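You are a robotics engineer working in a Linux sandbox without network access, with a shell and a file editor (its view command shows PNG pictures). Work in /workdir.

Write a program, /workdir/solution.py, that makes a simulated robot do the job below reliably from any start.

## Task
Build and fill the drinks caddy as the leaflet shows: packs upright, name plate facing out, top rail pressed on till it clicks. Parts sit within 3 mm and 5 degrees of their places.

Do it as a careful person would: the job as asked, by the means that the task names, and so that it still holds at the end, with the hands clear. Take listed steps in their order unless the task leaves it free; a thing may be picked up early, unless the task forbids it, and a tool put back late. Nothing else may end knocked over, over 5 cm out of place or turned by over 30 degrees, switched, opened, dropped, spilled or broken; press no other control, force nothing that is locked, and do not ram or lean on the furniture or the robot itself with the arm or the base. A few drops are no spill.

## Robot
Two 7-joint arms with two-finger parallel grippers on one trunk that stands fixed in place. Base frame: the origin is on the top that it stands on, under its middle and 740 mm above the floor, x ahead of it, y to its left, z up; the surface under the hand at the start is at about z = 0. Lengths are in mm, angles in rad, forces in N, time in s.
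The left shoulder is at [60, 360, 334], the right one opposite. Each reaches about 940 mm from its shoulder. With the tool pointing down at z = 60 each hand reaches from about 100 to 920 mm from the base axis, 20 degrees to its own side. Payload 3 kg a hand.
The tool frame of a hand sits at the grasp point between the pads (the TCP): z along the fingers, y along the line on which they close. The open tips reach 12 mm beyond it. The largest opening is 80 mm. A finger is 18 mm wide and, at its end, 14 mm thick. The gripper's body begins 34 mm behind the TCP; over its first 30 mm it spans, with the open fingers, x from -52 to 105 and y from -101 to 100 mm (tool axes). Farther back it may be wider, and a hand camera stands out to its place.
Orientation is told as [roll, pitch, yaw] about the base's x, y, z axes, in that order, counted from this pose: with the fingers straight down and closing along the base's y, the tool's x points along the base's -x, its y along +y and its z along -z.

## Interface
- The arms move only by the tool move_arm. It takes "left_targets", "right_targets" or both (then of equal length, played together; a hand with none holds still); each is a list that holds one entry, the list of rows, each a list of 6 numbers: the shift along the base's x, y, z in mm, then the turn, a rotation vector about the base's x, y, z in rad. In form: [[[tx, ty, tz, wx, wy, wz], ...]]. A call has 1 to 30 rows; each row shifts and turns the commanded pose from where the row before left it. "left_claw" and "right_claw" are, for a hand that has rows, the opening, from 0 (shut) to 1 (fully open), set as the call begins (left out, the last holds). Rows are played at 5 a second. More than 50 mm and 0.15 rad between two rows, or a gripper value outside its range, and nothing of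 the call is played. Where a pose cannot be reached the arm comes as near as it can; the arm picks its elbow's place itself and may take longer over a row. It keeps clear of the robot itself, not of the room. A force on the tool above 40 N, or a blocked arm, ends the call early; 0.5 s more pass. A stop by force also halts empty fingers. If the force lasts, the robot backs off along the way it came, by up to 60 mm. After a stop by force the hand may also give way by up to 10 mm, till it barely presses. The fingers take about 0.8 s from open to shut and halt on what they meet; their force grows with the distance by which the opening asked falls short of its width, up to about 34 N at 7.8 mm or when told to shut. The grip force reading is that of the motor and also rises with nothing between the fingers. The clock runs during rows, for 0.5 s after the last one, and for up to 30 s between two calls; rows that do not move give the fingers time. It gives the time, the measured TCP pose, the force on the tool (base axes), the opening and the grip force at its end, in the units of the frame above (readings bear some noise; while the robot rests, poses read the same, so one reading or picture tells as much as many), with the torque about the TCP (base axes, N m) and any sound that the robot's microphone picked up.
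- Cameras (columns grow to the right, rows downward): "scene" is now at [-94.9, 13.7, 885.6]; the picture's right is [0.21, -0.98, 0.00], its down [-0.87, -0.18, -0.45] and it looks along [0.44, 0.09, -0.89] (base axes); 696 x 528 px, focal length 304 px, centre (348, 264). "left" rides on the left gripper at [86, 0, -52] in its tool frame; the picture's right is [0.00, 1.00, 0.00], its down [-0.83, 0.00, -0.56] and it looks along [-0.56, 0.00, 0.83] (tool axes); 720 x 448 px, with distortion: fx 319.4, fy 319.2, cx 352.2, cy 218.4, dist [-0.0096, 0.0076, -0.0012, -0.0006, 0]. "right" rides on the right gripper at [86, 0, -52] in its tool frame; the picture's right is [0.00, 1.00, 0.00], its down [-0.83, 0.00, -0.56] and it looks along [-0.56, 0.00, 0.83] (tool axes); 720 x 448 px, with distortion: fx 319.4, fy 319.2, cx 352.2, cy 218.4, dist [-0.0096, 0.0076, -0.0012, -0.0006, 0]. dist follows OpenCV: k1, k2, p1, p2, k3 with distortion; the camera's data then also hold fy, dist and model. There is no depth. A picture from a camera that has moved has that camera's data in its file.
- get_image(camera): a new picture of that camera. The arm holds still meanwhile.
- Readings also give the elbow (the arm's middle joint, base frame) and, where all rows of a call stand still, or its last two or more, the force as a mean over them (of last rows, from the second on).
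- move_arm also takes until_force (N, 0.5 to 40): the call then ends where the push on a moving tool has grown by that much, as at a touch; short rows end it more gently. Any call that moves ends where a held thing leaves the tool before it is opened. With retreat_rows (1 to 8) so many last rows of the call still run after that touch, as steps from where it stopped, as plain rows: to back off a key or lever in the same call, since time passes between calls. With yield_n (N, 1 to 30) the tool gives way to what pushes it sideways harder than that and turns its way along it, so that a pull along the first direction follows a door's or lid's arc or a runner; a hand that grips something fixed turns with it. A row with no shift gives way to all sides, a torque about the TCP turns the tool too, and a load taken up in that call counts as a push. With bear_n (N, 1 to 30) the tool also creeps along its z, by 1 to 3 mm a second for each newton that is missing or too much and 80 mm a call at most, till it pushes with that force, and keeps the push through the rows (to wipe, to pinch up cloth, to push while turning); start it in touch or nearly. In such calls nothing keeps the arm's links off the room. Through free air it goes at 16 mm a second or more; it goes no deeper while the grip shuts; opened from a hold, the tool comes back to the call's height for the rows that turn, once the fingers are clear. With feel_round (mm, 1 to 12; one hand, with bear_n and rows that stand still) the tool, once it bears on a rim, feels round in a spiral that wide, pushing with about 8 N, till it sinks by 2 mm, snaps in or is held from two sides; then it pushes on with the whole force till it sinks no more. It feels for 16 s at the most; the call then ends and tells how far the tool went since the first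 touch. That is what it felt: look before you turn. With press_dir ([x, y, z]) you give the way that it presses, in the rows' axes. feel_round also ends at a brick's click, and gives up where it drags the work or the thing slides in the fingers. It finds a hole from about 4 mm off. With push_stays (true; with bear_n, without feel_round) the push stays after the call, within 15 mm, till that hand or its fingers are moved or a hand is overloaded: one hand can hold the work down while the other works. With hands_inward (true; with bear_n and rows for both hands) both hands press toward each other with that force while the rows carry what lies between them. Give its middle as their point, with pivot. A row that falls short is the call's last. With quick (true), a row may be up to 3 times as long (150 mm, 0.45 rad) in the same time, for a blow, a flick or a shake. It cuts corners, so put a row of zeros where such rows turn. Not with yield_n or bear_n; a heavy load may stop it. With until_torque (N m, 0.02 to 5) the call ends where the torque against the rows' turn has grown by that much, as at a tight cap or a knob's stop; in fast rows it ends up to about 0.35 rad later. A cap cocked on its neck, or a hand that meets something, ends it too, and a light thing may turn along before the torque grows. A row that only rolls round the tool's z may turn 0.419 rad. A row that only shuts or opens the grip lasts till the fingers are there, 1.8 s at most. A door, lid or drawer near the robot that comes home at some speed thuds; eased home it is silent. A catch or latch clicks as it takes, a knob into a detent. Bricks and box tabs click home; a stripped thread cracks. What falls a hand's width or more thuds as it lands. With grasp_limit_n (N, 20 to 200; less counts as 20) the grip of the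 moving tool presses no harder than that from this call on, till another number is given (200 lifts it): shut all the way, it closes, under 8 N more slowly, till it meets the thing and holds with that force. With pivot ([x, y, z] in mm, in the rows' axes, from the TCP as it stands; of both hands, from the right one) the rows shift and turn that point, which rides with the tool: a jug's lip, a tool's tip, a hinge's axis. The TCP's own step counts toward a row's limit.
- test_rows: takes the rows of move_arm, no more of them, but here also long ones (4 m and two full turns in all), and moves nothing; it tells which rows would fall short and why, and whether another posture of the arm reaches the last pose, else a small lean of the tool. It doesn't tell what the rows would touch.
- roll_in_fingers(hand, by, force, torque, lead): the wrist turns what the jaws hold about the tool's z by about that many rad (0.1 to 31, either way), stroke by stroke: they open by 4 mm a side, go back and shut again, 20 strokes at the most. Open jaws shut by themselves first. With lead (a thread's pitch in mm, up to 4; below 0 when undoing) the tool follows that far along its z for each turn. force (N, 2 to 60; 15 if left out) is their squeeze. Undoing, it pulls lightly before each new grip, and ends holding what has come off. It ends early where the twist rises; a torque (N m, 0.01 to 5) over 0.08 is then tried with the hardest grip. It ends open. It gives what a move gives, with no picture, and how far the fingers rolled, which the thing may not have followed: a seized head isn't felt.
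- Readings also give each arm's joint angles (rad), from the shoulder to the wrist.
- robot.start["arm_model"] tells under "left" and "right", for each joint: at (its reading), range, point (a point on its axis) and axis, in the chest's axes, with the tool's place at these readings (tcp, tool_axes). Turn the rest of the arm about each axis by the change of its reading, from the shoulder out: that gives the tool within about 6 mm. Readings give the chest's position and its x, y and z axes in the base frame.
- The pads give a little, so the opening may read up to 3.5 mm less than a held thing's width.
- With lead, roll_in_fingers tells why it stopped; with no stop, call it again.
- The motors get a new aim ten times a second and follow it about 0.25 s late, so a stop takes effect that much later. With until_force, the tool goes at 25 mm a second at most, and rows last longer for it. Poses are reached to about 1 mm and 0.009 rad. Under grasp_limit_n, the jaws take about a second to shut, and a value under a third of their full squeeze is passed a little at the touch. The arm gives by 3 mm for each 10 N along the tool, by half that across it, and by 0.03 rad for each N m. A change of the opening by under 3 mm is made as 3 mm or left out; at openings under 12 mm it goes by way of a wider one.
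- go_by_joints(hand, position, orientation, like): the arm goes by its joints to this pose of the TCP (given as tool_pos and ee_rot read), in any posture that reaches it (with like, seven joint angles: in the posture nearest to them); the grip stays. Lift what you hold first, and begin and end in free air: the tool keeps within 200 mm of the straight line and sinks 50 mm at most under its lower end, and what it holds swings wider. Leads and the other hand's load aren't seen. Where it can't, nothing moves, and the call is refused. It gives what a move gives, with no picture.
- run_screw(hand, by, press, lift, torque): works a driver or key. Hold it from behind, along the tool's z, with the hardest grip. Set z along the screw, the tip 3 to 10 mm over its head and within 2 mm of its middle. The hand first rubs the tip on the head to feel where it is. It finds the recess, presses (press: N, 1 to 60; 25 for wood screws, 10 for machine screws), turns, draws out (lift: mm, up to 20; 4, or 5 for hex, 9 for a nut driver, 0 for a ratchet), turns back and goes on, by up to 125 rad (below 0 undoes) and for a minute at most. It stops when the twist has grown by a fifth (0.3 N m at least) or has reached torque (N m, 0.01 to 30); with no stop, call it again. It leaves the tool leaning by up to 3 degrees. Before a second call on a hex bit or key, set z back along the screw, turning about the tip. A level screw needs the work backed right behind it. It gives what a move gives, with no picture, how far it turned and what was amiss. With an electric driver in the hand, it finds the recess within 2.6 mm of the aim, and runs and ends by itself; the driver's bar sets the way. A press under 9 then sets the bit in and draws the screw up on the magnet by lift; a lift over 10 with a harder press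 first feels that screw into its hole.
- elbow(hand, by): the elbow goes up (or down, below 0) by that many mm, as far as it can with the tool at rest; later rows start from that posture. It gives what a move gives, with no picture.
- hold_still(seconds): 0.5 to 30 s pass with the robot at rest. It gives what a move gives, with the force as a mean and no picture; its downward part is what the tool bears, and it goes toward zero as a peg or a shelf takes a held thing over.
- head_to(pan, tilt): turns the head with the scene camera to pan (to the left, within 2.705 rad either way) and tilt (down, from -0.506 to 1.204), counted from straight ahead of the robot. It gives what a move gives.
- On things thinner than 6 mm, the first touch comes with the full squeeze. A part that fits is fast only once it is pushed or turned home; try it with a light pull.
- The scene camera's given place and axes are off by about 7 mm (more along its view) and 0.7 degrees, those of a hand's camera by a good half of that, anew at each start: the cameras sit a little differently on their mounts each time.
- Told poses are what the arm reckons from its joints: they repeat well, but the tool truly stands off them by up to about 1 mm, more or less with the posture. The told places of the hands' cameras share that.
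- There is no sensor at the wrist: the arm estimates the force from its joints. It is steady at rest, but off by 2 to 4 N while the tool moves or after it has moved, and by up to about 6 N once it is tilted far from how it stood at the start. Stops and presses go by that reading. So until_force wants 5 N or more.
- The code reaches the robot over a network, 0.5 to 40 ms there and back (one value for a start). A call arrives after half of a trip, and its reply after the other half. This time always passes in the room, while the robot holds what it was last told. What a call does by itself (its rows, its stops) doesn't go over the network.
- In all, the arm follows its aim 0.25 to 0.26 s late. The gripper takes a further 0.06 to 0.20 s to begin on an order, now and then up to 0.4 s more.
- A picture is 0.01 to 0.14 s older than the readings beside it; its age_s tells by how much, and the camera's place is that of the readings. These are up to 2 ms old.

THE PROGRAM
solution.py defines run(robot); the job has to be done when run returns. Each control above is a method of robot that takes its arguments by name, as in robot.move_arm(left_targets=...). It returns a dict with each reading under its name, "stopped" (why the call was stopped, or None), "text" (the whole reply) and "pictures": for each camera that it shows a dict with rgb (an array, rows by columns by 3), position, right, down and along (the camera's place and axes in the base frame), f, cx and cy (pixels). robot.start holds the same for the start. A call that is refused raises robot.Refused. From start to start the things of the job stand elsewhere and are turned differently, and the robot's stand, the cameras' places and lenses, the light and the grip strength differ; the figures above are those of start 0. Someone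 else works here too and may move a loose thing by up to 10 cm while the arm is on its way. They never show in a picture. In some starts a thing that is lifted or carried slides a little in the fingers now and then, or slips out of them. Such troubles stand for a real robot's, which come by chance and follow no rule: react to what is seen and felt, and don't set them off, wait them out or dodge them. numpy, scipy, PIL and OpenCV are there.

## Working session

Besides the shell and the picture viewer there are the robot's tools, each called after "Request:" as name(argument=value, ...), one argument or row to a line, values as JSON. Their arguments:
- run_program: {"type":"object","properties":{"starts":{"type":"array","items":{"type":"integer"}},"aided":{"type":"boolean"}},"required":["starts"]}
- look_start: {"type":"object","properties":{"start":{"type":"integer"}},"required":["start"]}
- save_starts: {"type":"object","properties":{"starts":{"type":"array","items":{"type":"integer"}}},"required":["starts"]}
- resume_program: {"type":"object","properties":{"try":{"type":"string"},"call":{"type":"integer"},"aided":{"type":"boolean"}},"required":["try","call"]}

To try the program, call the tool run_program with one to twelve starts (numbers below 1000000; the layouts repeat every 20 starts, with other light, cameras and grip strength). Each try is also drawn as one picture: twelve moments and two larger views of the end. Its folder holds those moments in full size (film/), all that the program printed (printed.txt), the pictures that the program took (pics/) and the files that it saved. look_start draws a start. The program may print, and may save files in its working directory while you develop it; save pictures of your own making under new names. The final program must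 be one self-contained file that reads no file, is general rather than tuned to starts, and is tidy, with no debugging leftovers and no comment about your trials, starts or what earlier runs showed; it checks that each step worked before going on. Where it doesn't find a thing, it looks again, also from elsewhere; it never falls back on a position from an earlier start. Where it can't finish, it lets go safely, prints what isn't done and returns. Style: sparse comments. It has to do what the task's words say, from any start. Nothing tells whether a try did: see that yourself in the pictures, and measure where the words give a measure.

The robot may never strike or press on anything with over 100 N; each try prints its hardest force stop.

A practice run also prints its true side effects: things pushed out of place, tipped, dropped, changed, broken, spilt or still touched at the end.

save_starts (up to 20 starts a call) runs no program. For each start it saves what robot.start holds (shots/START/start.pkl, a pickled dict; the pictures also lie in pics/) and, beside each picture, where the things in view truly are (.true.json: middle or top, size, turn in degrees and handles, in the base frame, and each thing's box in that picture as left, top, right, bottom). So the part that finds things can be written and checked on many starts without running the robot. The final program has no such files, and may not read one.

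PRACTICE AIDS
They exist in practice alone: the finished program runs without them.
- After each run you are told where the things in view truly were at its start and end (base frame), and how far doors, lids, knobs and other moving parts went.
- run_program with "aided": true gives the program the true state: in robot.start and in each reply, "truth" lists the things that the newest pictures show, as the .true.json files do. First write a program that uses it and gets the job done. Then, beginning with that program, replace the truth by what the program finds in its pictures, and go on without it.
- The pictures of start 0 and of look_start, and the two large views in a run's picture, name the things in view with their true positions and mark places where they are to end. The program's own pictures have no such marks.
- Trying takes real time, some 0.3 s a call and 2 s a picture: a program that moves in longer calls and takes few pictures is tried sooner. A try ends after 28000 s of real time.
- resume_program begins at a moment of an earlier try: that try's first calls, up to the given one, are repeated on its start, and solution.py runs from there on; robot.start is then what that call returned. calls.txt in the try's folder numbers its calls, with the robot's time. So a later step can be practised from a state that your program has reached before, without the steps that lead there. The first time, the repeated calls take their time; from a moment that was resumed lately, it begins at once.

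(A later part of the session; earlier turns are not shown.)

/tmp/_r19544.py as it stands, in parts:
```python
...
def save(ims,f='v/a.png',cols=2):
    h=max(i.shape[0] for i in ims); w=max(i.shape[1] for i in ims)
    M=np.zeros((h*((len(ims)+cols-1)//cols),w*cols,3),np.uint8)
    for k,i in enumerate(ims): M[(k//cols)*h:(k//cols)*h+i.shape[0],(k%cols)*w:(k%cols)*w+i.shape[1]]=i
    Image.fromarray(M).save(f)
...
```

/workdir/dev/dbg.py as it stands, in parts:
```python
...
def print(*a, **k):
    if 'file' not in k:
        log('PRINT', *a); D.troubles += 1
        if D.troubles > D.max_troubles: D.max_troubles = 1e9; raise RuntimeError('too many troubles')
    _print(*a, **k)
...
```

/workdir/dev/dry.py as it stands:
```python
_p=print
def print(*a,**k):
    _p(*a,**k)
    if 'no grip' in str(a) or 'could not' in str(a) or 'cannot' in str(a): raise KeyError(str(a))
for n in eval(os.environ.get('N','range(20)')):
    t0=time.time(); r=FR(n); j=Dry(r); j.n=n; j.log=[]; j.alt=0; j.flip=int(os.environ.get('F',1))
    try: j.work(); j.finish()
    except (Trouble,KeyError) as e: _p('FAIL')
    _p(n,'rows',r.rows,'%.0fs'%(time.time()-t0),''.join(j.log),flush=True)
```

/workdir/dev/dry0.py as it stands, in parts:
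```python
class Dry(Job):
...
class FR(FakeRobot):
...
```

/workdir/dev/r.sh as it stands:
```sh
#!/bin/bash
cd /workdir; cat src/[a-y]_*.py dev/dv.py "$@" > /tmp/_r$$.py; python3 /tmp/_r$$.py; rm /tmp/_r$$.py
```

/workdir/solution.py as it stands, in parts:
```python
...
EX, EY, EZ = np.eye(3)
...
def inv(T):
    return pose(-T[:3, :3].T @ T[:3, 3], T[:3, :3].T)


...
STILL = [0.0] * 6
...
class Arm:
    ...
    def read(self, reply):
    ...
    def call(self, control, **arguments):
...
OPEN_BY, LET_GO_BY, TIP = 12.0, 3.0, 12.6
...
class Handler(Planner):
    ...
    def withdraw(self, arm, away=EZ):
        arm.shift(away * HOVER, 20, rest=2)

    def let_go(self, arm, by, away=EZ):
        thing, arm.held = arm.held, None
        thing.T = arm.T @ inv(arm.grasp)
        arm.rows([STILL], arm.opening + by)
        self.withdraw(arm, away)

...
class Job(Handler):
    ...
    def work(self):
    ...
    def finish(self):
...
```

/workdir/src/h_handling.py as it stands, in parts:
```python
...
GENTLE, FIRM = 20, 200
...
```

View /tmp/seq.png

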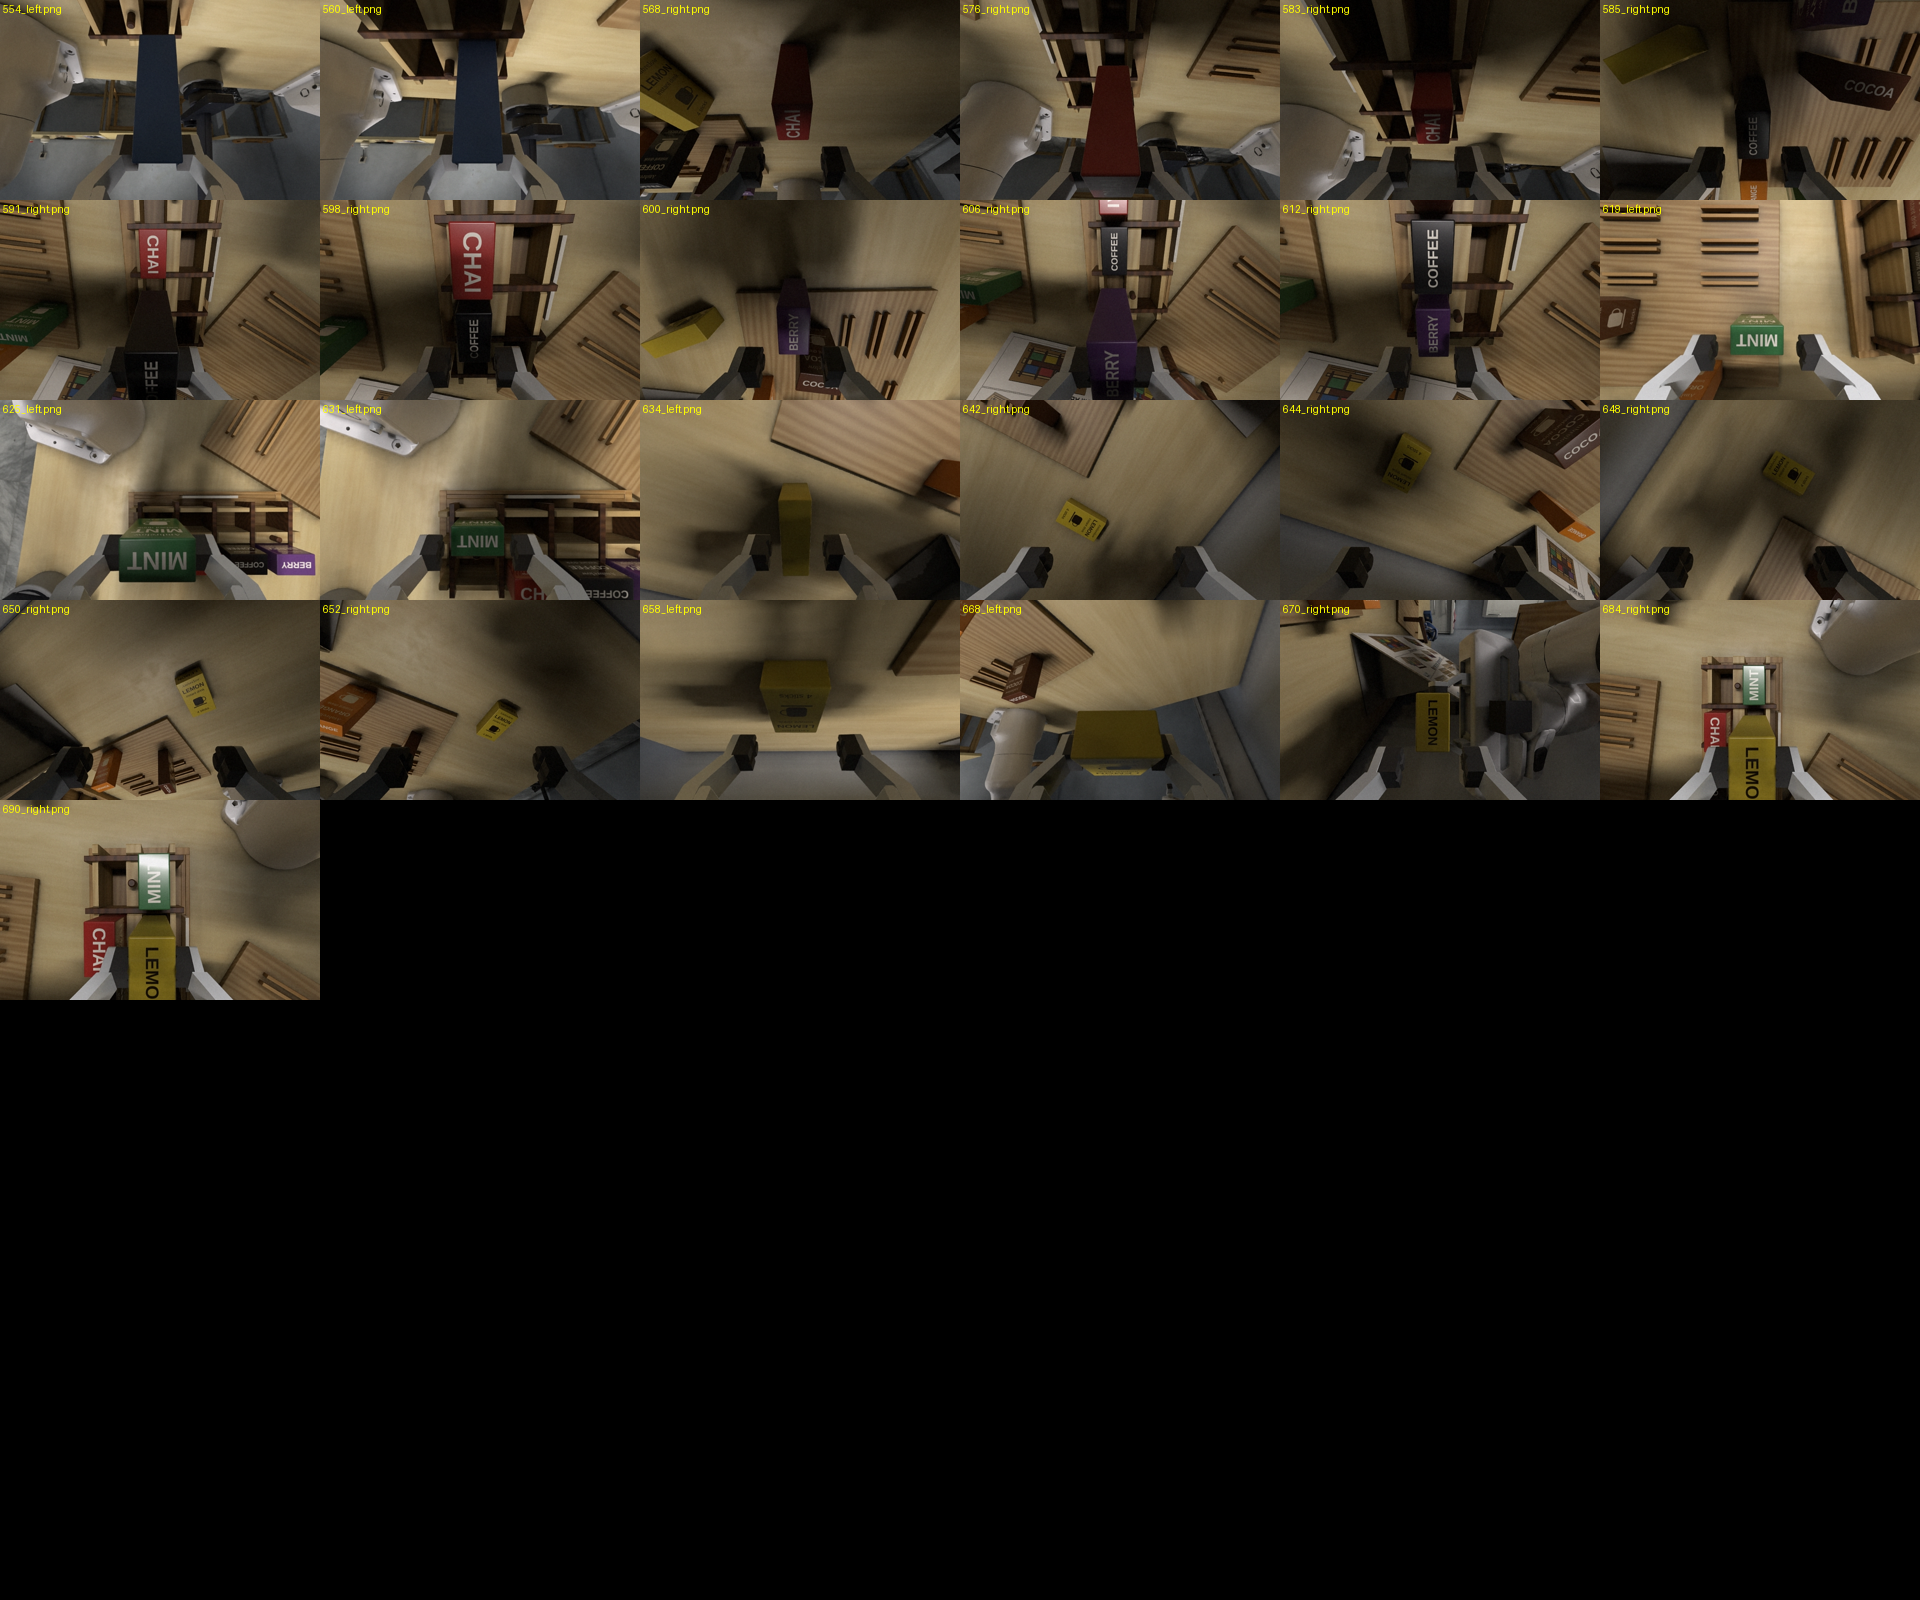

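```bash
cd /workdir; sed -n 978,1018p solution.py; sed -n 1072,1103p solution.py; sed -n 1949,2050p solution.py; grep -n "LET_GO_BY\|\.opening\|\.width" solution.py; sed -n 1254,1300p solution.py; cat dev/fake.py | head -80; cat dev/dr.sh; cat dev/mk.sh
```

```text
def by_edges(grasp):
    return abs(grasp[2, 1]) > 0.5


class Arm:
    def __init__(self, robot, side):
        self.robot, self.side = robot, side
        start, model = robot.start, robot.start["arm_model"][side]
        chest = pose(start["chest position"], np.array(start["chest axes"]).T)
        self.zero, self.limits = np.array(model["at"]), np.array(model["range"])
        self.points, self.axes = apply(chest, model["point"]), np.array(model["axis"]) @ chest[:3, :3].T
        self.axes /= norm(self.axes)[:, None]
        self.zero_tool = chest @ pose(model["tcp"], np.array(model["tool_axes"]).T)
        self.shoulder = self.points[0]
        # Out of the way, with the upper arm nearly upright: there the elbow can be turned back from any posture.
        self.berth = self.forward(np.array([[0.75 * np.sign(self.shoulder[1] * self.axes[0, 2]), 0.1, 0, 2.1, 0, PI - 2.2, 0]]))[0][0]
        self.clicks, self.pads = 0, np.eye(4)
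        self.read(start)
        self.aim, self.opening = self.T, self.width
        self.mount = inv(self.T) @ camera_pose(start["pictures"][side])
        self.mount_error, self.doubt = np.eye(4), 6.0
        self.held = self.grasp = self.span = self.inspected = None

    def read(self, reply):
        side = self.side
        axes = Rotation.from_euler("xyz", reply[side + "_ee_rot"]).as_matrix() @ DOWN
        self.T = pose(reply[side + "_tool_pos"], axes) @ self.pads
        self.q, self.width = np.array(reply[side + "_joint angles"]), reply[side + "_width"]
        self.force, self.stopped, self.text = np.array(reply[side + "_force"]), reply["stopped"], reply["text"]
        self.time = reply["time_s"]
        self.clicks += "click" in self.text or "snap" in self.text

    def call(self, control, **arguments):
        try:
            reply = getattr(self.robot, control)(**arguments)
        except self.robot.Refused as refusal:
            raise Trouble("the %s arm refused: %s" % (self.side, refusal))
        if control != "get_image":
            self.read(reply)
        return reply

    def rows(self, rows, opening=None, **options):
        """Plays rows of shifts and turns; tells whether something stopped them."""
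        if opening is not None:
            self.opening = min(opening, 80)
            options[self.side + "_claw"] = float(self.opening / 80)
        for first in range(0, len(rows), 30):
            path = list(itertools.accumulate(np.array(rows[first:first + 30]), nudged, initial=self.aim))
            told = np.array(path) @ inv(self.pads)
            steps = [gap(a, b).round(6).tolist() for a, b in zip(told, told[1:])]
            self.call("move_arm", **{self.side + "_targets": [steps]}, **options)
            self.aim = path[-1]
            if self.stopped or "out of reach" in self.text:
                self.aim, self.stopped = self.T, self.stopped or "out of reach"
            elif norm(gap(path[0], self.aim)[:3]) > 60 and norm(self.force) < 8:
                # A stop leaves the commanded pose in doubt; long free moves show where it is.
                self.aim = nudged(self.aim, 0.4 * gap(self.aim, self.T))
            if self.held and self.width < self.span - min(4, 0.7 * self.span):
                thing, self.held = self.held, None
                thing.T, thing.lost = self.T @ inv(self.grasp), True
                raise Trouble("it slipped out of the fingers")
            if self.stopped:
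                return True
        return False

    def follow(self, poses, opening=None, rest=0, **options):
        rows = [gap(a, b) for a, b in zip([self.aim, *poses], poses)]
        return self.rows(rows + [STILL] * rest, opening, **options)

    def shift(self, by, step=45.0, opening=None, rest=0, **options):
        return self.follow(line(self.aim, shifted(self.aim, by), step), opening, rest, **options)

    @property
    def close_on(self, thing, grip, away):
        """Comes in from the direction `away` and grips; tells whether that worked."""
        arm, target = grip.arm, thing.T @ grip.grasp
        for start, end in ((22, 12), (12, 0)):
            lag = gap(arm.T, arm.aim) * (end == 0)
            way = [nudged(shifted(target, away * d), lag) for d in (start, end)]
            if arm.follow(way[:end > 0] + line(*way, 4), until_force=10):
                arm.shift(away * 0.8)
                break
        if norm(gap(arm.T, target)[:3]) < 3.5:
            # A pack does not stand the full squeeze of two hands.
            arm.rows([STILL], 0, grasp_limit_n=GENTLE if thing.shape is PACK and self.holder(thing) else FIRM)
            if max(grip.width - 4.5, 0.5) < arm.width < grip.width + 2:
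                miss = gap(np.eye(4), inv(target) @ arm.T) * (1, 0, 1, 0, 1, 0)
                arm.held, arm.grasp = thing, grip.grasp @ nudged(np.eye(4), miss)
                arm.span, arm.opening, arm.inspected = arm.width, grip.width, False
                return True
            arm.rows([STILL], grip.width + grip.spare)
        self.withdraw(arm, away)
        return False

    def withdraw(self, arm, away=EZ):
        arm.shift(away * HOVER, 20, rest=2)

    def let_go(self, arm, by, away=EZ):
        thing, arm.held = arm.held, None
        thing.T = arm.T @ inv(arm.grasp)
        arm.rows([STILL], arm.opening + by)
        self.withdraw(arm, away)

    def feel_grasp(self, arm, view):
        """Measures in a picture how the load sits between the fingers; tells how well that is borne out."""
        shape, axes = arm.held.shape, view.tool[:3, :3]
        start, spans, sigmas = view.tool @ inv(arm.grasp), (1.8, 2, 0.6, 0, 0, 0), (1.5, 1.5, 0.7, 0.003, 0.008, 0.01)
        if by_edges(arm.grasp):
            spans, sigmas = (2, 2, 3, 0.2, 0.06, 0), (1.5, 1.5, 2, 0.1, 0.04, 0.01)
        elif shape is DIVIDER:
            spans, sigmas = (0, *spans[1:]), (0.2, *sigmas[1:])
        T = fit([view], shape, snap([view], shape, start, spans, axes=axes), sigmas, prior=start, axes=axes)
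        arm.grasp = inv(T) @ view.tool
        return support([view], shape, T, swell=2)

    def has_slid(self, arm, least=SEEN, view=None):
        """Whether a picture casts doubt on how the load sits; right after an inspection that takes more."""
        inspected, arm.inspected = arm.inspected, False
        return self.feel_grasp(arm, view or arm.look()) < least - 0.25 * inspected

    def inspect(self, arm):
        """Shows the load to the other hand's camera from the side, to find how it has slid."""
        other, shape = self.other(arm), arm.held.shape
        angles = np.array(list(itertools.product((-1, 1), (0, 0.3), (-0.35, 0, 0.35), np.arange(4) * PI / 2)))
        relative = np.array([pose((0, 0, 25), rot(EX * side * (PI / 2 + lean)) @ rot(EY * swing) @ rot(EZ * roll)) @ pose(-EZ * 250)
                             for side, lean, swing, roll in angles]) @ inv(other.mount)
        here, k = self.meeting(arm, relative, 3 * angles[:, 1] + 6 * np.abs(angles[:, 2]))
        if here is None:
            raise Trouble("it cannot be shown to the other hand")
        self.travel(arm, here)
        view = self.view(other, here @ relative[k])
        screens, axes = [(Shape(np.vstack([HAND, finger_boxes(arm.width)])), arm.T)], arm.T[:3, :3]
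        random = np.random.default_rng(0)
        slides = random.normal(size=(60000, 6)) * (9, 1, 10, 0, 0.8, 0) * random.random((60000, 1)) ** 0.5
        sway = np.kron(np.eye(2), arm.grasp[:3, :3] ** 2) @ (3, 0.5, 3, 0, 0.05, 0)
        poses = hunt([view], [ridges(view.rgb)], shape, arm.T @ twisted(np.eye(4), slides) @ inv(arm.grasp), sway, 8)
        poses = [fit([view], shape, T, (3, 0.8, 3, 0.006, 0.05, 0.006), screens, axes=axes) for T in poses]
        T = max(poses, key=lambda T: support([view], shape, T, screens, 1))
        if support([view], shape, T, screens, 1) < SEEN:
            raise Trouble("it is not clear to see between the fingers")
        change = gap(inv(arm.grasp), inv(arm.T) @ T) * (1, 0, 1, 0, 1, 0)
        arm.grasp, arm.inspected = inv(nudged(inv(arm.grasp), change)), True
        self.feel_grasp(arm, arm.look())
        self.park(other)

    def passing(self, giver, goals):
        """Where to offer the load, and the other hand's grip: one that suits the goals, or one from which it can come back."""
        thing, taker, own = giver.held, self.other(giver), Grip(0, giver, giver.grasp, giver.opening)
        for options in (lambda: beside(own, self.free_last_grips(thing, taker, goals)),
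                        lambda: list(itertools.islice(self.relays(thing, own, self.free_last_grips(thing, giver, goals)), 60))):
            grips = options()
            if grips:
                here, k = self.meeting(giver, [inv(giver.grasp) @ grip.grasp for grip in grips], [grip.cost for grip in grips])
                if here is not None:
                    return here, grips[k]
        raise Trouble("the hands cannot meet")

    def hand_over(self, giver, goals):
        thing, taker = giver.held, self.other(giver)
        here, grip = self.passing(giver, goals)
        self.travel(giver, here)
        if self.has_slid(giver):
            return self.inspect(giver)
        thing.T = giver.T @ inv(giver.grasp)
        self.travel(taker, thing.T @ grip.grasp @ pose(-EZ * HOVER), grip.width + OPEN_BY)
        views, screens = [taker.look()], [(Shape(np.vstack([HAND, finger_boxes(giver.width)])), giver.T)]
        found = snap(views, thing.shape, thing.T, (4, 4, 3, 0, 0, 0), screens, taker.T[:3, :3])
        thing.T = fit(views, thing.shape, found, (2.5, 2.5, 1.5, 0.012, 0.012, 0.012), screens, prior=thing.T, axes=taker.T[:3, :3])
        if support(views, thing.shape, thing.T, screens, 2) < SEEN or not self.close_on(thing, grip, -taker.T[:3, 2]):
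            return self.inspect(giver)
        self.let_go(giver, OPEN_BY, -giver.T[:3, 2])
        taker.rows([STILL], 0, grasp_limit_n=FIRM)
        self.park(giver)

    def ready(self, thing, goals, leeway=0):
447:        self.fingers = [(Shape(finger_boxes(arm.width) + GROW * (0.5 + arm.doubt)), self.tool)]
996:        self.aim, self.opening = self.T, self.width
1005:        self.q, self.width = np.array(reply[side + "_joint angles"]), reply[side + "_width"]
1075:            self.opening = min(opening, 80)
1076:            options[self.side + "_claw"] = float(self.opening / 80)
1088:            if self.held and self.width < self.span - min(4, 0.7 * self.span):
1133:        return [hand(poses, self.width), hand(poses, self.opening), *(solids(self.held.shape.boxes, T) for T in loads)]
1262:        arm.opening = arm.opening if opening is None else opening
1451:        arm.recentre(pad_offset(views + close, arm.width))
1636:OPEN_BY, LET_GO_BY, TIP = 12.0, 3.0, 12.6
1726:    theirs = np.vstack([hand(pair, other.width + OPEN_BY) for pair, other in zip(poses, others)])
1727:    own = hand([grip.grasp, grip.grasp @ pose(-EZ * HOVER)], grip.width + OPEN_BY)
1744:            return separation(hand(shifted(thing.T @ grip.grasp, 2 * EZ), grip.width + grip.spare), obstacles, 8)
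1779:                swept.append(hand([shifted(T, by) for by in (2 * EZ, HOVER * way_in(T), 100 * EZ)], grip.width + grip.spare))
1782:                swept.append(hand([shifted(grip.goal @ grip.grasp, EZ * z) for z in heights], grip.width + LET_GO_BY))
1850:        self.travel(arm, shifted(thing.T @ grip.grasp, away * HOVER), grip.width + grip.spare)
1961:            if max(grip.width - 4.5, 0.5) < arm.width < grip.width + 2:
1964:                arm.span, arm.opening, arm.inspected = arm.width, grip.width, False
1966:            arm.rows([STILL], grip.width + grip.spare)
1976:        arm.rows([STILL], arm.opening + by)
2007:        screens, axes = [(Shape(np.vstack([HAND, finger_boxes(arm.width)])), arm.T)], arm.T[:3, :3]
2023:        thing, taker, own = giver.held, self.other(giver), Grip(0, giver, giver.grasp, giver.opening)
2040:        self.travel(taker, thing.T @ grip.grasp @ pose(-EZ * HOVER), grip.width + OPEN_BY)
2041:        views, screens = [taker.look()], [(Shape(np.vstack([HAND, finger_boxes(giver.width)])), giver.T)]
2054:            grips = self.deliveries(thing, [Grip(0, arm, arm.grasp, arm.opening)], goals)
2324:                    if z > 59 or separation(hand(shifted(goal, EZ * max(z, 0)) @ arm.grasp, arm.opening), obstacles, 1) > 0.3)
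2372:        self.let_go(arm, LET_GO_BY if shape is PACK else 6)
    def travel(self, arm, target, opening=None):
        other = self.other(arm)
        if other.side not in self.parked and not other.held:
            self.park(other)
        self.parked.discard(arm.side)
        self.go(arm, target, opening, 1)

    def go(self, arm, target, opening=None, rest=0):
        arm.opening = arm.opening if opening is None else opening
        for _ in range(3):
            if arm.twisted and target is not arm.berth:
                self.go(arm, arm.berth, opening)
            arm.follow(self.route(arm, target), opening, rest)
            if arm.arrived(target):
                return self.straighten(arm)
            if arm.stopped == "out of reach":
                self.unfold(arm)
            elif arm.stopped:
                raise Trouble("the %s hand met something" % arm.side)
            arm.aim = arm.T
        raise Trouble("the %s hand fell short" % arm.side)

    def straighten(self, arm):
        """Brings an elbow that has drifted aside back upright, in steps where the tool would stray too far."""
        if arm.twisted:
            arm.call("elbow", hand=arm.side, by=200)
        for _ in range(3):
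            before = abs(arm.q[2])
            for share in (1, 0.5, 0.3) if before > 0.4 else ():
                q, stray = arm.swivel(share)
                if stray < (80 if arm.arrived(arm.berth) else 0.6 * self.clearance(arm, [arm.T])[0]) and arm.take_posture(q):
                    break
            if abs(arm.q[2]) > before - 0.1:
                return

    def unfold(self, arm):
        """Frees an arm that has leant its elbow too far."""
        way = line(arm.T, shifted(arm.T, 45 * arm.outward(arm.T) + 10 * EZ), 15)
        if self.clearance(arm, way).min() > 5:
            arm.follow(way)
        arm.call("elbow", hand=arm.side, by=200)

    def park(self, arm):
        self.go(arm, arm.berth)
        self.parked.add(arm.side)

    def view(self, arm, T):
class FakeRobot:
    class Refused(Exception): pass
    def __init__(s,n):
        s.start=pickle.load(open(f'shots/{n}/start.pkl','rb')); s.state=dict(s.start); s.rows=0
        for h in ('left','right'): s.state[h+'_joint angles']=[*s.state[h+'_joint angles'][:2],0,*s.state[h+'_joint angles'][3:]]
        s.start['truth']=json.load(open(f'shots/{n}/pics/000_scene.true.json'))['things']
    def move_arm(s,**k):
        for h in ('left','right'):
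            if h+'_targets' in k:
                T=pose(s.state[h+'_tool_pos'],Rotation.from_euler('xyz',s.state[h+'_ee_rot']).as_matrix()@DOWN)
                for r in k[h+'_targets'][0]:
                    assert norm(np.array(r[:3]))<=50 and norm(np.array(r[3:]))<=.15,r
                    T=nudged(T,np.array(r)); s.rows+=1
                s.state[h+'_tool_pos']=T[:3,3]; s.state[h+'_ee_rot']=Rotation.from_matrix(T[:3,:3]@DOWN).as_euler('xyz')
        return s.state
    def get_image(s,camera): return s.start
#!/bin/bash
cd /workdir; export OMP_NUM_THREADS=1
echo "$@" | tr ' ' '\n' | xargs -P2 -I{} bash -c 'N="({},)" timeout 400 dev/r.sh dev/fake.py dev/dry0.py dev/dry.py > /tmp/dry_{}.txt 2>&1; cat /tmp/dry_{}.txt'
#!/bin/bash
cd /workdir; cat src/[a-y]_*.py "$@" > solution.py; python3 -m py_compile solution.py
```

```bash
cd /workdir; python3 - <<'E'
from PIL import Image
W=Image.new('RGB',(1440,448))
for i,p in enumerate(('554_left','560_left')):
    W.paste(Image.open(f'runs/035_start216/pics/{p}.png').convert('RGB'),(i*720,0))
W.save('/tmp/two.png')
E
cat runs/035_start216/pics/554_left.json; echo; cat runs/035_start216/pics/560_left.json; echo; sed -n 495,530p runs/035_start216/calls.txt | tr '\n' ';'; echo; head -40 dev/dry.py
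```

```text
{"position": [290.4, 153.8, 183.1], "right": [0.1559, -0.9878, 0.0038], "down": [-0.364, -0.0538, 0.9298], "along": [-0.9182, -0.1464, -0.3679], "f": 319.4, "cx": 352.2, "cy": 218.4, "fy": 319.2, "dist": [-0.0096, 0.0076, -0.0012, -0.0006, 0], "model": "radial", "age_s": 0.025}
{"position": [290.5, 154.8, 130.9], "right": [0.1514, -0.9885, -0.0029], "down": [-0.3678, -0.0591, 0.928], "along": [-0.9175, -0.1394, -0.3725], "f": 319.4, "cx": 352.2, "cy": 218.4, "fy": 319.2, "dist": [-0.0096, 0.0076, -0.0012, -0.0006, 0], "model": "radial", "age_s": 0.034}
495 1147.2 s move_arm;496 1148.4 s move_arm;497 1149.7 s move_arm;498 1150.6 s move_arm;499 1152.2 s move_arm;500 1152.9 s move_arm;501 1158.1 s move_arm;502 1160.1 s go_by_joints;503 1160.8 s move_arm;504 1164.4 s move_arm;505 1164.4 s get_image;506 1166.5 s move_arm;507 1168.0 s move_arm;508 1172.1 s move_arm;509 1172.9 s move_arm;510 1174.2 s move_arm;511 1174.2 s get_image;512 1183.0 s move_arm;513 1183.7 s move_arm;514 1190.3 s move_arm;515 1191.0 s move_arm;516 1192.7 s go_by_joints;517 1193.4 s move_arm;518 1193.4 s get_image;519 1195.4 s move_arm;520 1196.7 s move_arm;521 1197.8 s move_arm;522 1199.2 s move_arm;523 1204.4 s move_arm;524 1205.6 s go_by_joints;525 1206.3 s move_arm;526 1206.4 s get_image;527 1208.6 s move_arm;528 1210.1 s move_arm;529 1211.6 s move_arm;530 1215.6 s move_arm;
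_p=print
def print(*a,**k):
    _p(*a,**k)
    if 'no grip' in str(a) or 'could not' in str(a) or 'cannot' in str(a): raise KeyError(str(a))
for n in eval(os.environ.get('N','range(20)')):
    t0=time.time(); r=FR(n); j=Dry(r); j.n=n; j.log=[]; j.alt=0; j.flip=int(os.environ.get('F',1))
    try: j.work(); j.finish()
    except (Trouble,KeyError) as e: _p('FAIL')
    _p(n,'rows',r.rows,'%.0fs'%(time.time()-t0),''.join(j.log),flush=True)
```

View /tmp/two.png

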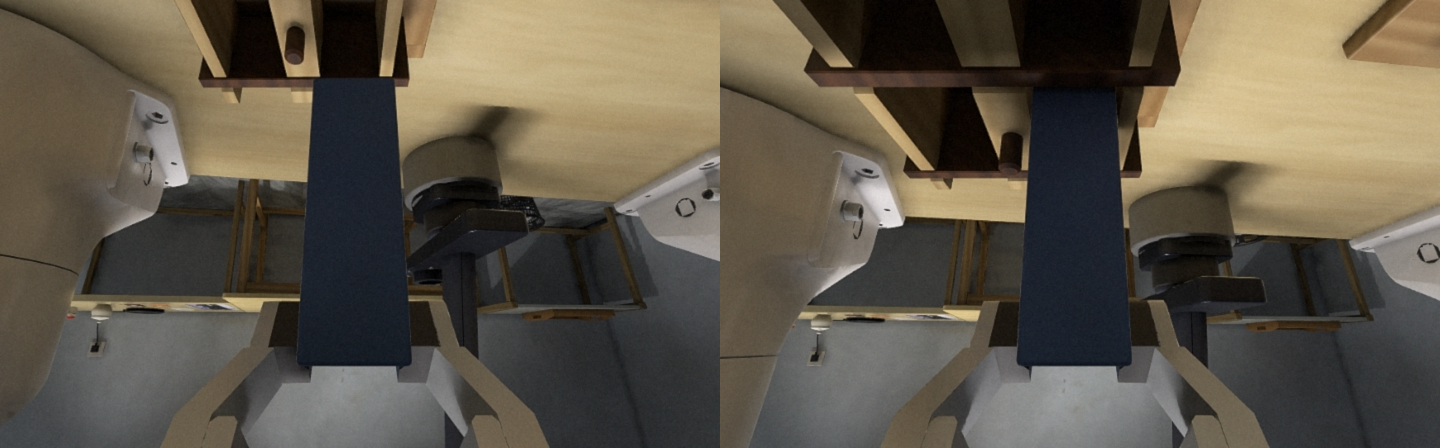

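```bash
cd /workdir; f=$(grep -l "def let_go" src/[a-y]_*.py); echo $f
python3 - "$f" <<'E'
import sys
p=sys.argv[1]; s=open(p).read()
old='''        thing.T = arm.T @ inv(arm.grasp)
        arm.rows([STILL], arm.opening + by)
        self.withdraw(arm, away)
'''
new='''        thing.T, shut = arm.T @ inv(arm.grasp), arm.width
        # The gripper may leave out a small change of its opening.
        for opening in (arm.opening + by, shut + by + 1, shut + by + 4):
            arm.rows([STILL], opening)
            if arm.width > shut + 1.5:
                break
        self.withdraw(arm, away)
'''
assert s.count(old)==1
open(p,'w').write(s.replace(old,new))
E
dev/mk.sh; diff solution.py dev/bak/solution_1531.py; cp solution.py dev/bak/solution_letgo.py
cat > /tmp/stub.py <<'E'


def run(robot):
    import types
    job, arm = Job.__new__(Job), Arm.__new__(Arm)
    arm.robot, arm.side, arm.pads, arm.clicks, arm.held = robot, "right", np.eye(4), 0, None
    arm.call("hold_still", seconds=0.5)
    arm.aim = arm.T
    rows = arm.rows

    def logged(steps, opening=None, **options):
        stopped = rows(steps, opening, **options)
        if opening is not None:
            print("   asked %.1f reads %.1f" % (opening, arm.width))
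        return stopped
    arm.rows = logged
    for nominal in (-1.8, -0.8, -0.2, 1.0):
        print("case", nominal)
        arm.rows([STILL], 26)
        arm.held, arm.grasp, arm.span, arm.opening = types.SimpleNamespace(), np.eye(4), arm.width, arm.width + nominal
        job.let_go(arm, LET_GO_BY, EZ * 0.2)
E
dev/mk.sh /tmp/stub.py; head -3 runs/035_start216/calls.txt; sed -n 506,511p runs/035_start216/calls.txt; sed -n 527,534p runs/035_start216/calls.txt
```

```text
src/h_handling.py
1975,1980c1975,1976
<         thing.T, shut = arm.T @ inv(arm.grasp), arm.width
<         # The gripper may leave out a small change of its opening.
<         for opening in (arm.opening + by, shut + by + 1, shut + by + 4):
<             arm.rows([STILL], opening)
<             if arm.width > shut + 1.5:
<                 break
---
>         thing.T = arm.T @ inv(arm.grasp)
>         arm.rows([STILL], arm.opening + by)
1 3.2 s move_arm
2 5.8 s move_arm
3 5.8 s get_image
506 1166.5 s move_arm
507 1168.0 s move_arm
508 1172.1 s move_arm
509 1172.9 s move_arm
510 1174.2 s move_arm
511 1174.2 s get_image
527 1208.6 s move_arm
528 1210.1 s move_arm
529 1211.6 s move_arm
530 1215.6 s move_arm
531 1217.2 s move_arm
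532 1218.6 s move_arm
533 1218.6 s get_image
534 1224.5 s move_arm
```

Request:
resume_program(
  try="035_start216",
  call=1,
)

```text
start 216: the program ran to its end; ended at 18 s after 14 calls; force stops 0; side effects: none; picture: runs/036_start216/film.png
truly, at the start (base frame, mm): caddy base middle [274.0, 189.0, 9.0], turned -165.0 degrees; long side middle [224.0, 507.0, 37.0], turned -85.0 degrees; long side middle [289.0, 512.0, 37.0], turned -85.0 degrees; thick middle wall middle [359.0, 519.0, 44.0], turned -85.0 degrees; dark divider middle [222.0, -61.0, 33.0], turned 2.0 degrees; dark divider middle [227.0, -200.0, 33.0], turned 2.0 degrees; dark divider middle [268.0, -59.0, 33.0], turned 2.0 degrees; dark divider middle [273.0, -199.0, 33.0], turned 2.0 degrees; dark divider middle [314.0, -57.0, 33.0], turned 2.0 degrees; name plate middle [319.0, -197.0, 27.0], turned -88.0 degrees; orange drink pack middle [443.0, -87.0, 51.0], turned -88.0 degrees; cocoa drink pack middle [369.0, -201.0, 51.0], turned 171.0 degrees; lemon drink pack middle [544.0, -210.0, 23.0], turned 117.0 degrees; mint drink pack middle [375.0, -17.0, 51.0], turned -88.0 degrees; berry drink pack middle [396.0, -261.0, 51.0], turned -89.0 degrees; coffee drink pack middle [445.0, -159.0, 51.0], turned -88.0 degrees
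truly, at the end (base frame, mm): caddy base middle [274.0, 189.0, 9.0], turned -165.0 degrees; long side middle [224.0, 507.0, 37.0], turned -85.0 degrees; long side middle [289.0, 512.0, 37.0], turned -85.0 degrees; thick middle wall middle [359.0, 519.0, 44.0], turned -85.0 degrees; dark divider middle [222.0, -61.0, 33.0], turned 2.0 degrees; dark divider middle [227.0, -200.0, 33.0], turned 2.0 degrees; dark divider middle [268.0, -59.0, 33.0], turned 2.0 degrees; dark divider middle [273.0, -199.0, 33.0], turned 2.0 degrees; dark divider middle [314.0, -57.0, 33.0], turned 2.0 degrees; name plate middle [319.0, -197.0, 27.0], turned -88.0 degrees; orange drink pack middle [443.0, -87.0, 51.0], turned -88.0 degrees; cocoa drink pack middle [369.0, -201.0, 51.0], turned 171.0 degrees; lemon drink pack middle [544.0, -210.0, 23.0], turned 117.0 degrees; mint drink pack middle [375.0, -17.0, 51.0], turned -88.0 degrees; berry drink pack middle [396.0, -261.0, 51.0], turned -89.0 degrees; coffee drink pack middle [445.0, -159.0, 51.0], turned -88.0 degrees
case -1.8
   asked 26.0 reads 25.8
   asked 27.0 reads 25.8
   asked 29.8 reads 29.8
case -0.8
   asked 26.0 reads 25.8
   asked 28.0 reads 28.9
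case -0.2
   asked 26.0 reads 25.8
   asked 28.6 reads 28.9
case 1.0
   asked 26.0 reads 25.8
   asked 29.8 reads 29.8
```

```bash
cd /workdir; dev/mk.sh; cmp solution.py dev/bak/solution_letgo.py && echo restored
echo "--- hand_over in batch 033:"; grep -n -A3 "self.let_go(giver" runs/033_start200/solution.py
echo "--- shut commands:"; grep -n "rows(\[STILL\], 0\|, 0, grasp_limit" solution.py
python3 - <<'E'
import glob,re
from PIL import Image, ImageDraw
# contact sheet of the left/right pictures just before the malt's insertion in 216
ps=[p for p in sorted(glob.glob('runs/035_start216/pics/*.png')) if 518<=int(p.split('/')[-1][:3])<=560 or 668<=int(p.split('/')[-1][:3])<=700]
W=Image.new('RGB',(4*400,((len(ps)+3)//4)*250))
for i,p in enumerate(ps):
    im=Image.open(p).convert('RGB').resize((400,250)); ImageDraw.Draw(im).text((3,3),p.split('/')[-1],fill=(255,255,0)); W.paste(im,((i%4)*400,(i//4)*250))
W.save('/tmp/seq.png')
E
cat dev/r.sh; cat dev/dry0.py | head -70
```

```text
restored
--- hand_over in batch 033:
2020:        self.let_go(giver, OPEN_BY, -giver.T[:3, 2])
2021-        self.park(giver)
2022-
2023-    def ready(self, thing, goals, leeway=0):
--- shut commands:
1960:            arm.rows([STILL], 0, grasp_limit_n=GENTLE if thing.shape is PACK and self.holder(thing) else FIRM)
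2051:        taker.rows([STILL], 0, grasp_limit_n=FIRM)
#!/bin/bash
cd /workdir; cat src/[a-y]_*.py dev/dv.py "$@" > /tmp/_r$$.py; python3 /tmp/_r$$.py; rm /tmp/_r$$.py
class Dry(Job):
    def survey(s):
        n=s.n; T=json.load(open(f'shots/{n}/pics/000_scene.true.json'))['things']
        sh={'caddy':BASE,'long':SIDE,'thick':MIDDLE,'dark':DIVIDER,'name':PLATE}; nm={'long':'long side','thick':'middle wall','dark':'divider','name':'name plate'}
        for t in T:
            k=t['name'].split()[0]; c=t['centre']; yaw=np.radians(t['yaw'])
            if k=='caddy': s.base.T=flat(c[0],c[1],0,yaw); s.things.append(s.base)
            elif k in sh: s.things.append(Thing(nm[k],sh[k],flat(c[0],c[1],10,yaw+PI/2*(k=='dark'))))
            elif k in TINTS:
                if t['tilt']<10: R=rot(EZ*yaw)
                elif c[2]==23 and t['tilt']==90: R=rot(EZ*(yaw+PI/2*s.alt))@rot(EY*PI/2*s.flip)
                else: R=rot(EZ*yaw)@rot(EX*np.radians(t['tilt'])*(s.flip if t['tilt']>85 else 1))
                s.things.append(Thing(k,PACK,pose(c-R@(0,0,41),R)))
        dy=-100*(n in (2,5,6,18))
        for x,y in ((226,-55),(272,-55),(318,-55),(226,-195),(272,-195)):
            if min(norm(d.T[:2,3]-(x,y+dy)) for d in s.loose(DIVIDER))>30: s.things.append(Thing('divider',DIVIDER,flat(x,y+dy,10,PI/2)))
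        m=s.loose(MIDDLE)[0]
        for k in (70,135):
            U=m.T@flat(0,-k*np.sign(m.T[0,1]),0)
            if min(norm(d.T[:2,3]-U[:2,3]) for d in s.loose(SIDE))>30: s.things.append(Thing('long side',SIDE,U))
        m=s.loose(MIDDLE)[0]; s.things.append(Thing('top rail',RAIL,m.T@flat(0,70*np.sign(m.T[0,1]),0)))
        dy=-100*(n in (2,5,6,18)); s.leaflet.T=leaning(492,180+dy); s.things.append(s.leaflet); s.outlines=s.trays(); s.racks=[Thing('rack',RACKS[t.shape],t.T) for t in s.things if t.shape in RACKS]
        for k,spots in (('orange',[(457,-92),(460,-20),(410,50),(520,-420)]),('coffee',[(463,-125),(500,-380),(450,-400)]),('mint',[(420,-23),(410,50),(520,-420)]),('cocoa',[(396,-165),(500,-380),(450,-400)]),('chai',[(380,-89),(420,-100),(460,-20),(410,50),(520,-420)]),('malt',[(446,-17),(420,40),(500,-380),(450,-400)])):
            if k not in [t.name for t in s.things]:
                for x,y in spots:
                    U=flat(x,y+dy,10,-PI/2)
                    if not overlaps(PACK,U,s.screens(),-1+1e-3): break
                s.things.append(Thing(k,PACK,U))
    def spot(s,*a): return True
    def feel_grasp(s,*a): return 1
    def hand_over(s,giver,goals):
        th=giver.held; Job.hand_over(s,giver,goals); s.log.append('<H%d,%d>'%(giver.meet,s.other(giver).postures([s.other(giver).T])[1][0]))
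    def let_go(s,arm,*a):
        arm.meet=arm.postures([arm.T])[1][0]; Job.let_go(s,arm,*a)
    def close_on(s,thing,grip,away):
        s.robot.w=grip.width; return Job.close_on(s,thing,grip,away)
    def read_plate(s,plate):
        if s.face: plate.T=plate.T@ABOUT_FACE; s.face=0
    def press(s,arm,goal): arm.shift(-EZ*10)
    def check(s,arm,thing,home): thing.home,thing.T=home,s.base.T@home
    def take(s,thing,grip):
        r=Job.take(s,thing,grip); a=thing.T@grip.grasp
        s.log.append('%s%s(%.1f%s;c%.0f)'%(thing.name[:3],'' if grip.arm.side=='right' else '/L',np.arccos(-a[2,2]*.99999),',x%d'%grip.grasp[0,3] if abs(grip.grasp[0,3])>24 else '',grip.cost))
        return r
    def set_down(s,thing,goals):
        Job.set_down(s,thing,goals); s.log.append('>aside' if thing.T[2,2]>.9 else '>lying')
    def insert(s,arm,home):
        b=s.base.T@home@arm.grasp; s.log.append('>%.1f;%d '%(np.arccos(-b[2,2]*.99999),arm.postures([b])[1][0])); Job.insert(s,arm,home)
class FR(FakeRobot):
    def move_arm(s,**k):
        for h in ('left','right'):
            if h+'_claw' in k: s.state[h+'_width']=k[h+'_claw']*80 or s.w-1
        return FakeRobot.move_arm(s,**k)
Arm.look=lambda s:None
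Dry.face=int(os.environ.get('FACE',0))

snap=lambda views,shape,T,*a,**k:T
fit=lambda views,shape,T,*a,**k:T
support=lambda *a,**k:1

_route=Job.route
def route(s,arm,target):
    try: return _route(s,arm,target)
    except Trouble:
        poses,q=s.waypoints(arm,[arm.aim,target],True)
        print('NO WAY',arm.side,arm.held and arm.held.name,arm.aim[:3,3],arm.aim[:3,2],'->',target[:3,3],target[:3,2],'q',q[:2],'room',s.clearance(arm,poses).round(0)[:14]); raise
Job.route=route
```

View /tmp/seq.png

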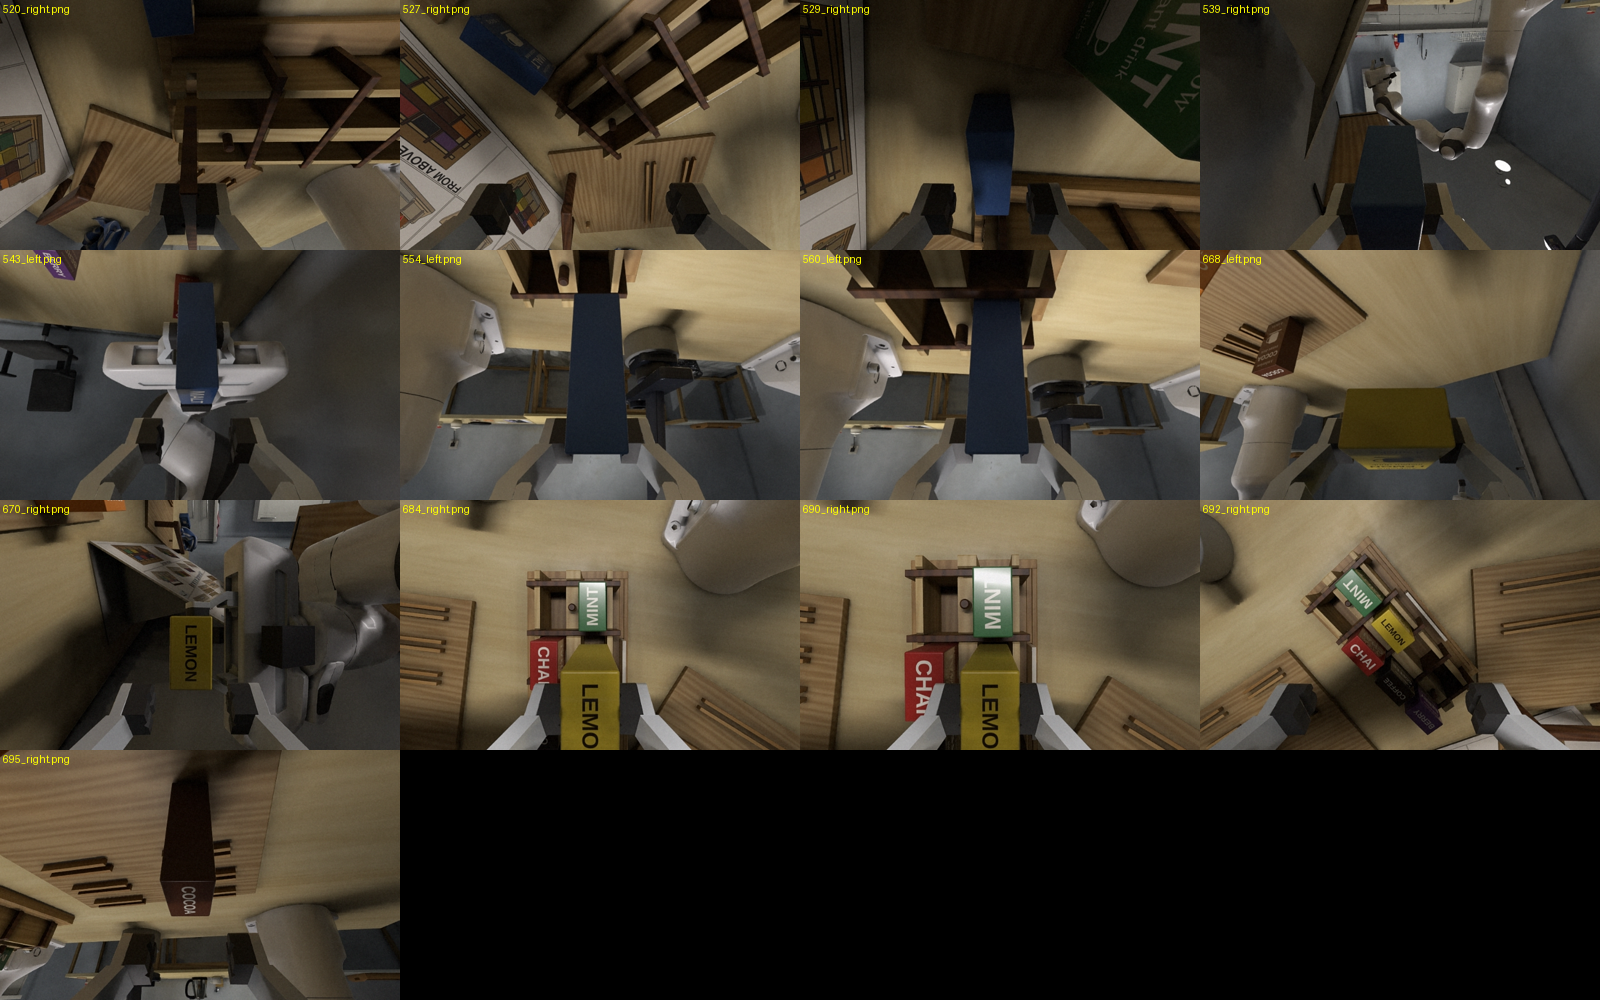

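```bash
cd /workdir; python3 - <<'E'
p='src/h_handling.py'; s=open(p).read()
old='''        taker.rows([STILL], 0, grasp_limit_n=FIRM)
'''
assert s.count(old)==1
open(p,'w').write(s.replace(old,old+"        taker.span, taker.opening = taker.width, grip.width\n"))
E
dev/mk.sh; cp solution.py dev/bak/solution_final.py; diff solution.py dev/bak/solution_1531.py
cat > /tmp/t.py <<'E'
if not hasattr(FakeRobot,'get_image'): pass
pad_offset=lambda *a,**k:0
Dry.review=lambda s:None
Dry.note_leans=lambda s,*a,**k:None
Dry.straighten=lambda s,arm:None
_lg=Job.let_go
def lg(s,arm,*a):
    name,span=arm.held.name,arm.span
    _lg(s,arm,*a)
    s.rel.append((name,round(span,1),round(arm.opening,1),id(s.ho)==id(None) or name==s.ho))
Job.let_go=lg
_ho=Job.hand_over
def ho(s,g,goals):
    n=g.held.name; _ho(s,g,goals); s.hos.append(n)
Job.hand_over=ho
for n in eval(os.environ['N']):
    t0=time.time(); r=FR(n); j=Dry(r); j.n=n; j.log=[]; j.alt=0; j.flip=1; j.rel=[]; j.hos=[]; j.ho=None
    try: j.work(); j.finish(); res='done'
    except Trouble as e: res='FAIL %s'%e
    print(n,res,'%.0fs'%(time.time()-t0),'handed over:',j.hos,'| releases:',len(j.rel),'not opened:',[x[:3] for x in j.rel if x[2]<x[1]+1.5],flush=True)
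E
export OMP_NUM_THREADS=1; nproc
cat dev/bak/solution_1531.py dev/dv.py dev/fake.py dev/dry0.py /tmp/t.py > /tmp/old.py
cat solution.py dev/dv.py dev/fake.py dev/dry0.py /tmp/t.py > /tmp/new.py
(N="(16,)" timeout 150 python3 /tmp/old.py > /tmp/old.txt 2>&1 &) ; N="(16,)" timeout 150 python3 /tmp/new.py > /tmp/new.txt 2>&1; sleep 3; echo OLD; tail -n 8 /tmp/old.txt | cut -c1-400; echo NEW; tail -n 8 /tmp/new.txt | cut -c1-400
```

```text
1975,1980c1975,1976
<         thing.T, shut = arm.T @ inv(arm.grasp), arm.width
<         # The gripper may leave out a small change of its opening.
<         for opening in (arm.opening + by, shut + by + 1, shut + by + 4):
<             arm.rows([STILL], opening)
<             if arm.width > shut + 1.5:
<                 break
---
>         thing.T = arm.T @ inv(arm.grasp)
>         arm.rows([STILL], arm.opening + by)
2052d2047
<         taker.span, taker.opening = taker.width, grip.width
1
OLD
16 done 46s handed over: ['lemon'] | releases: 20 not opened: [('lemon', np.float64(24.3), 3.0)]
NEW
16 done 47s handed over: ['lemon'] | releases: 20 not opened: []
```

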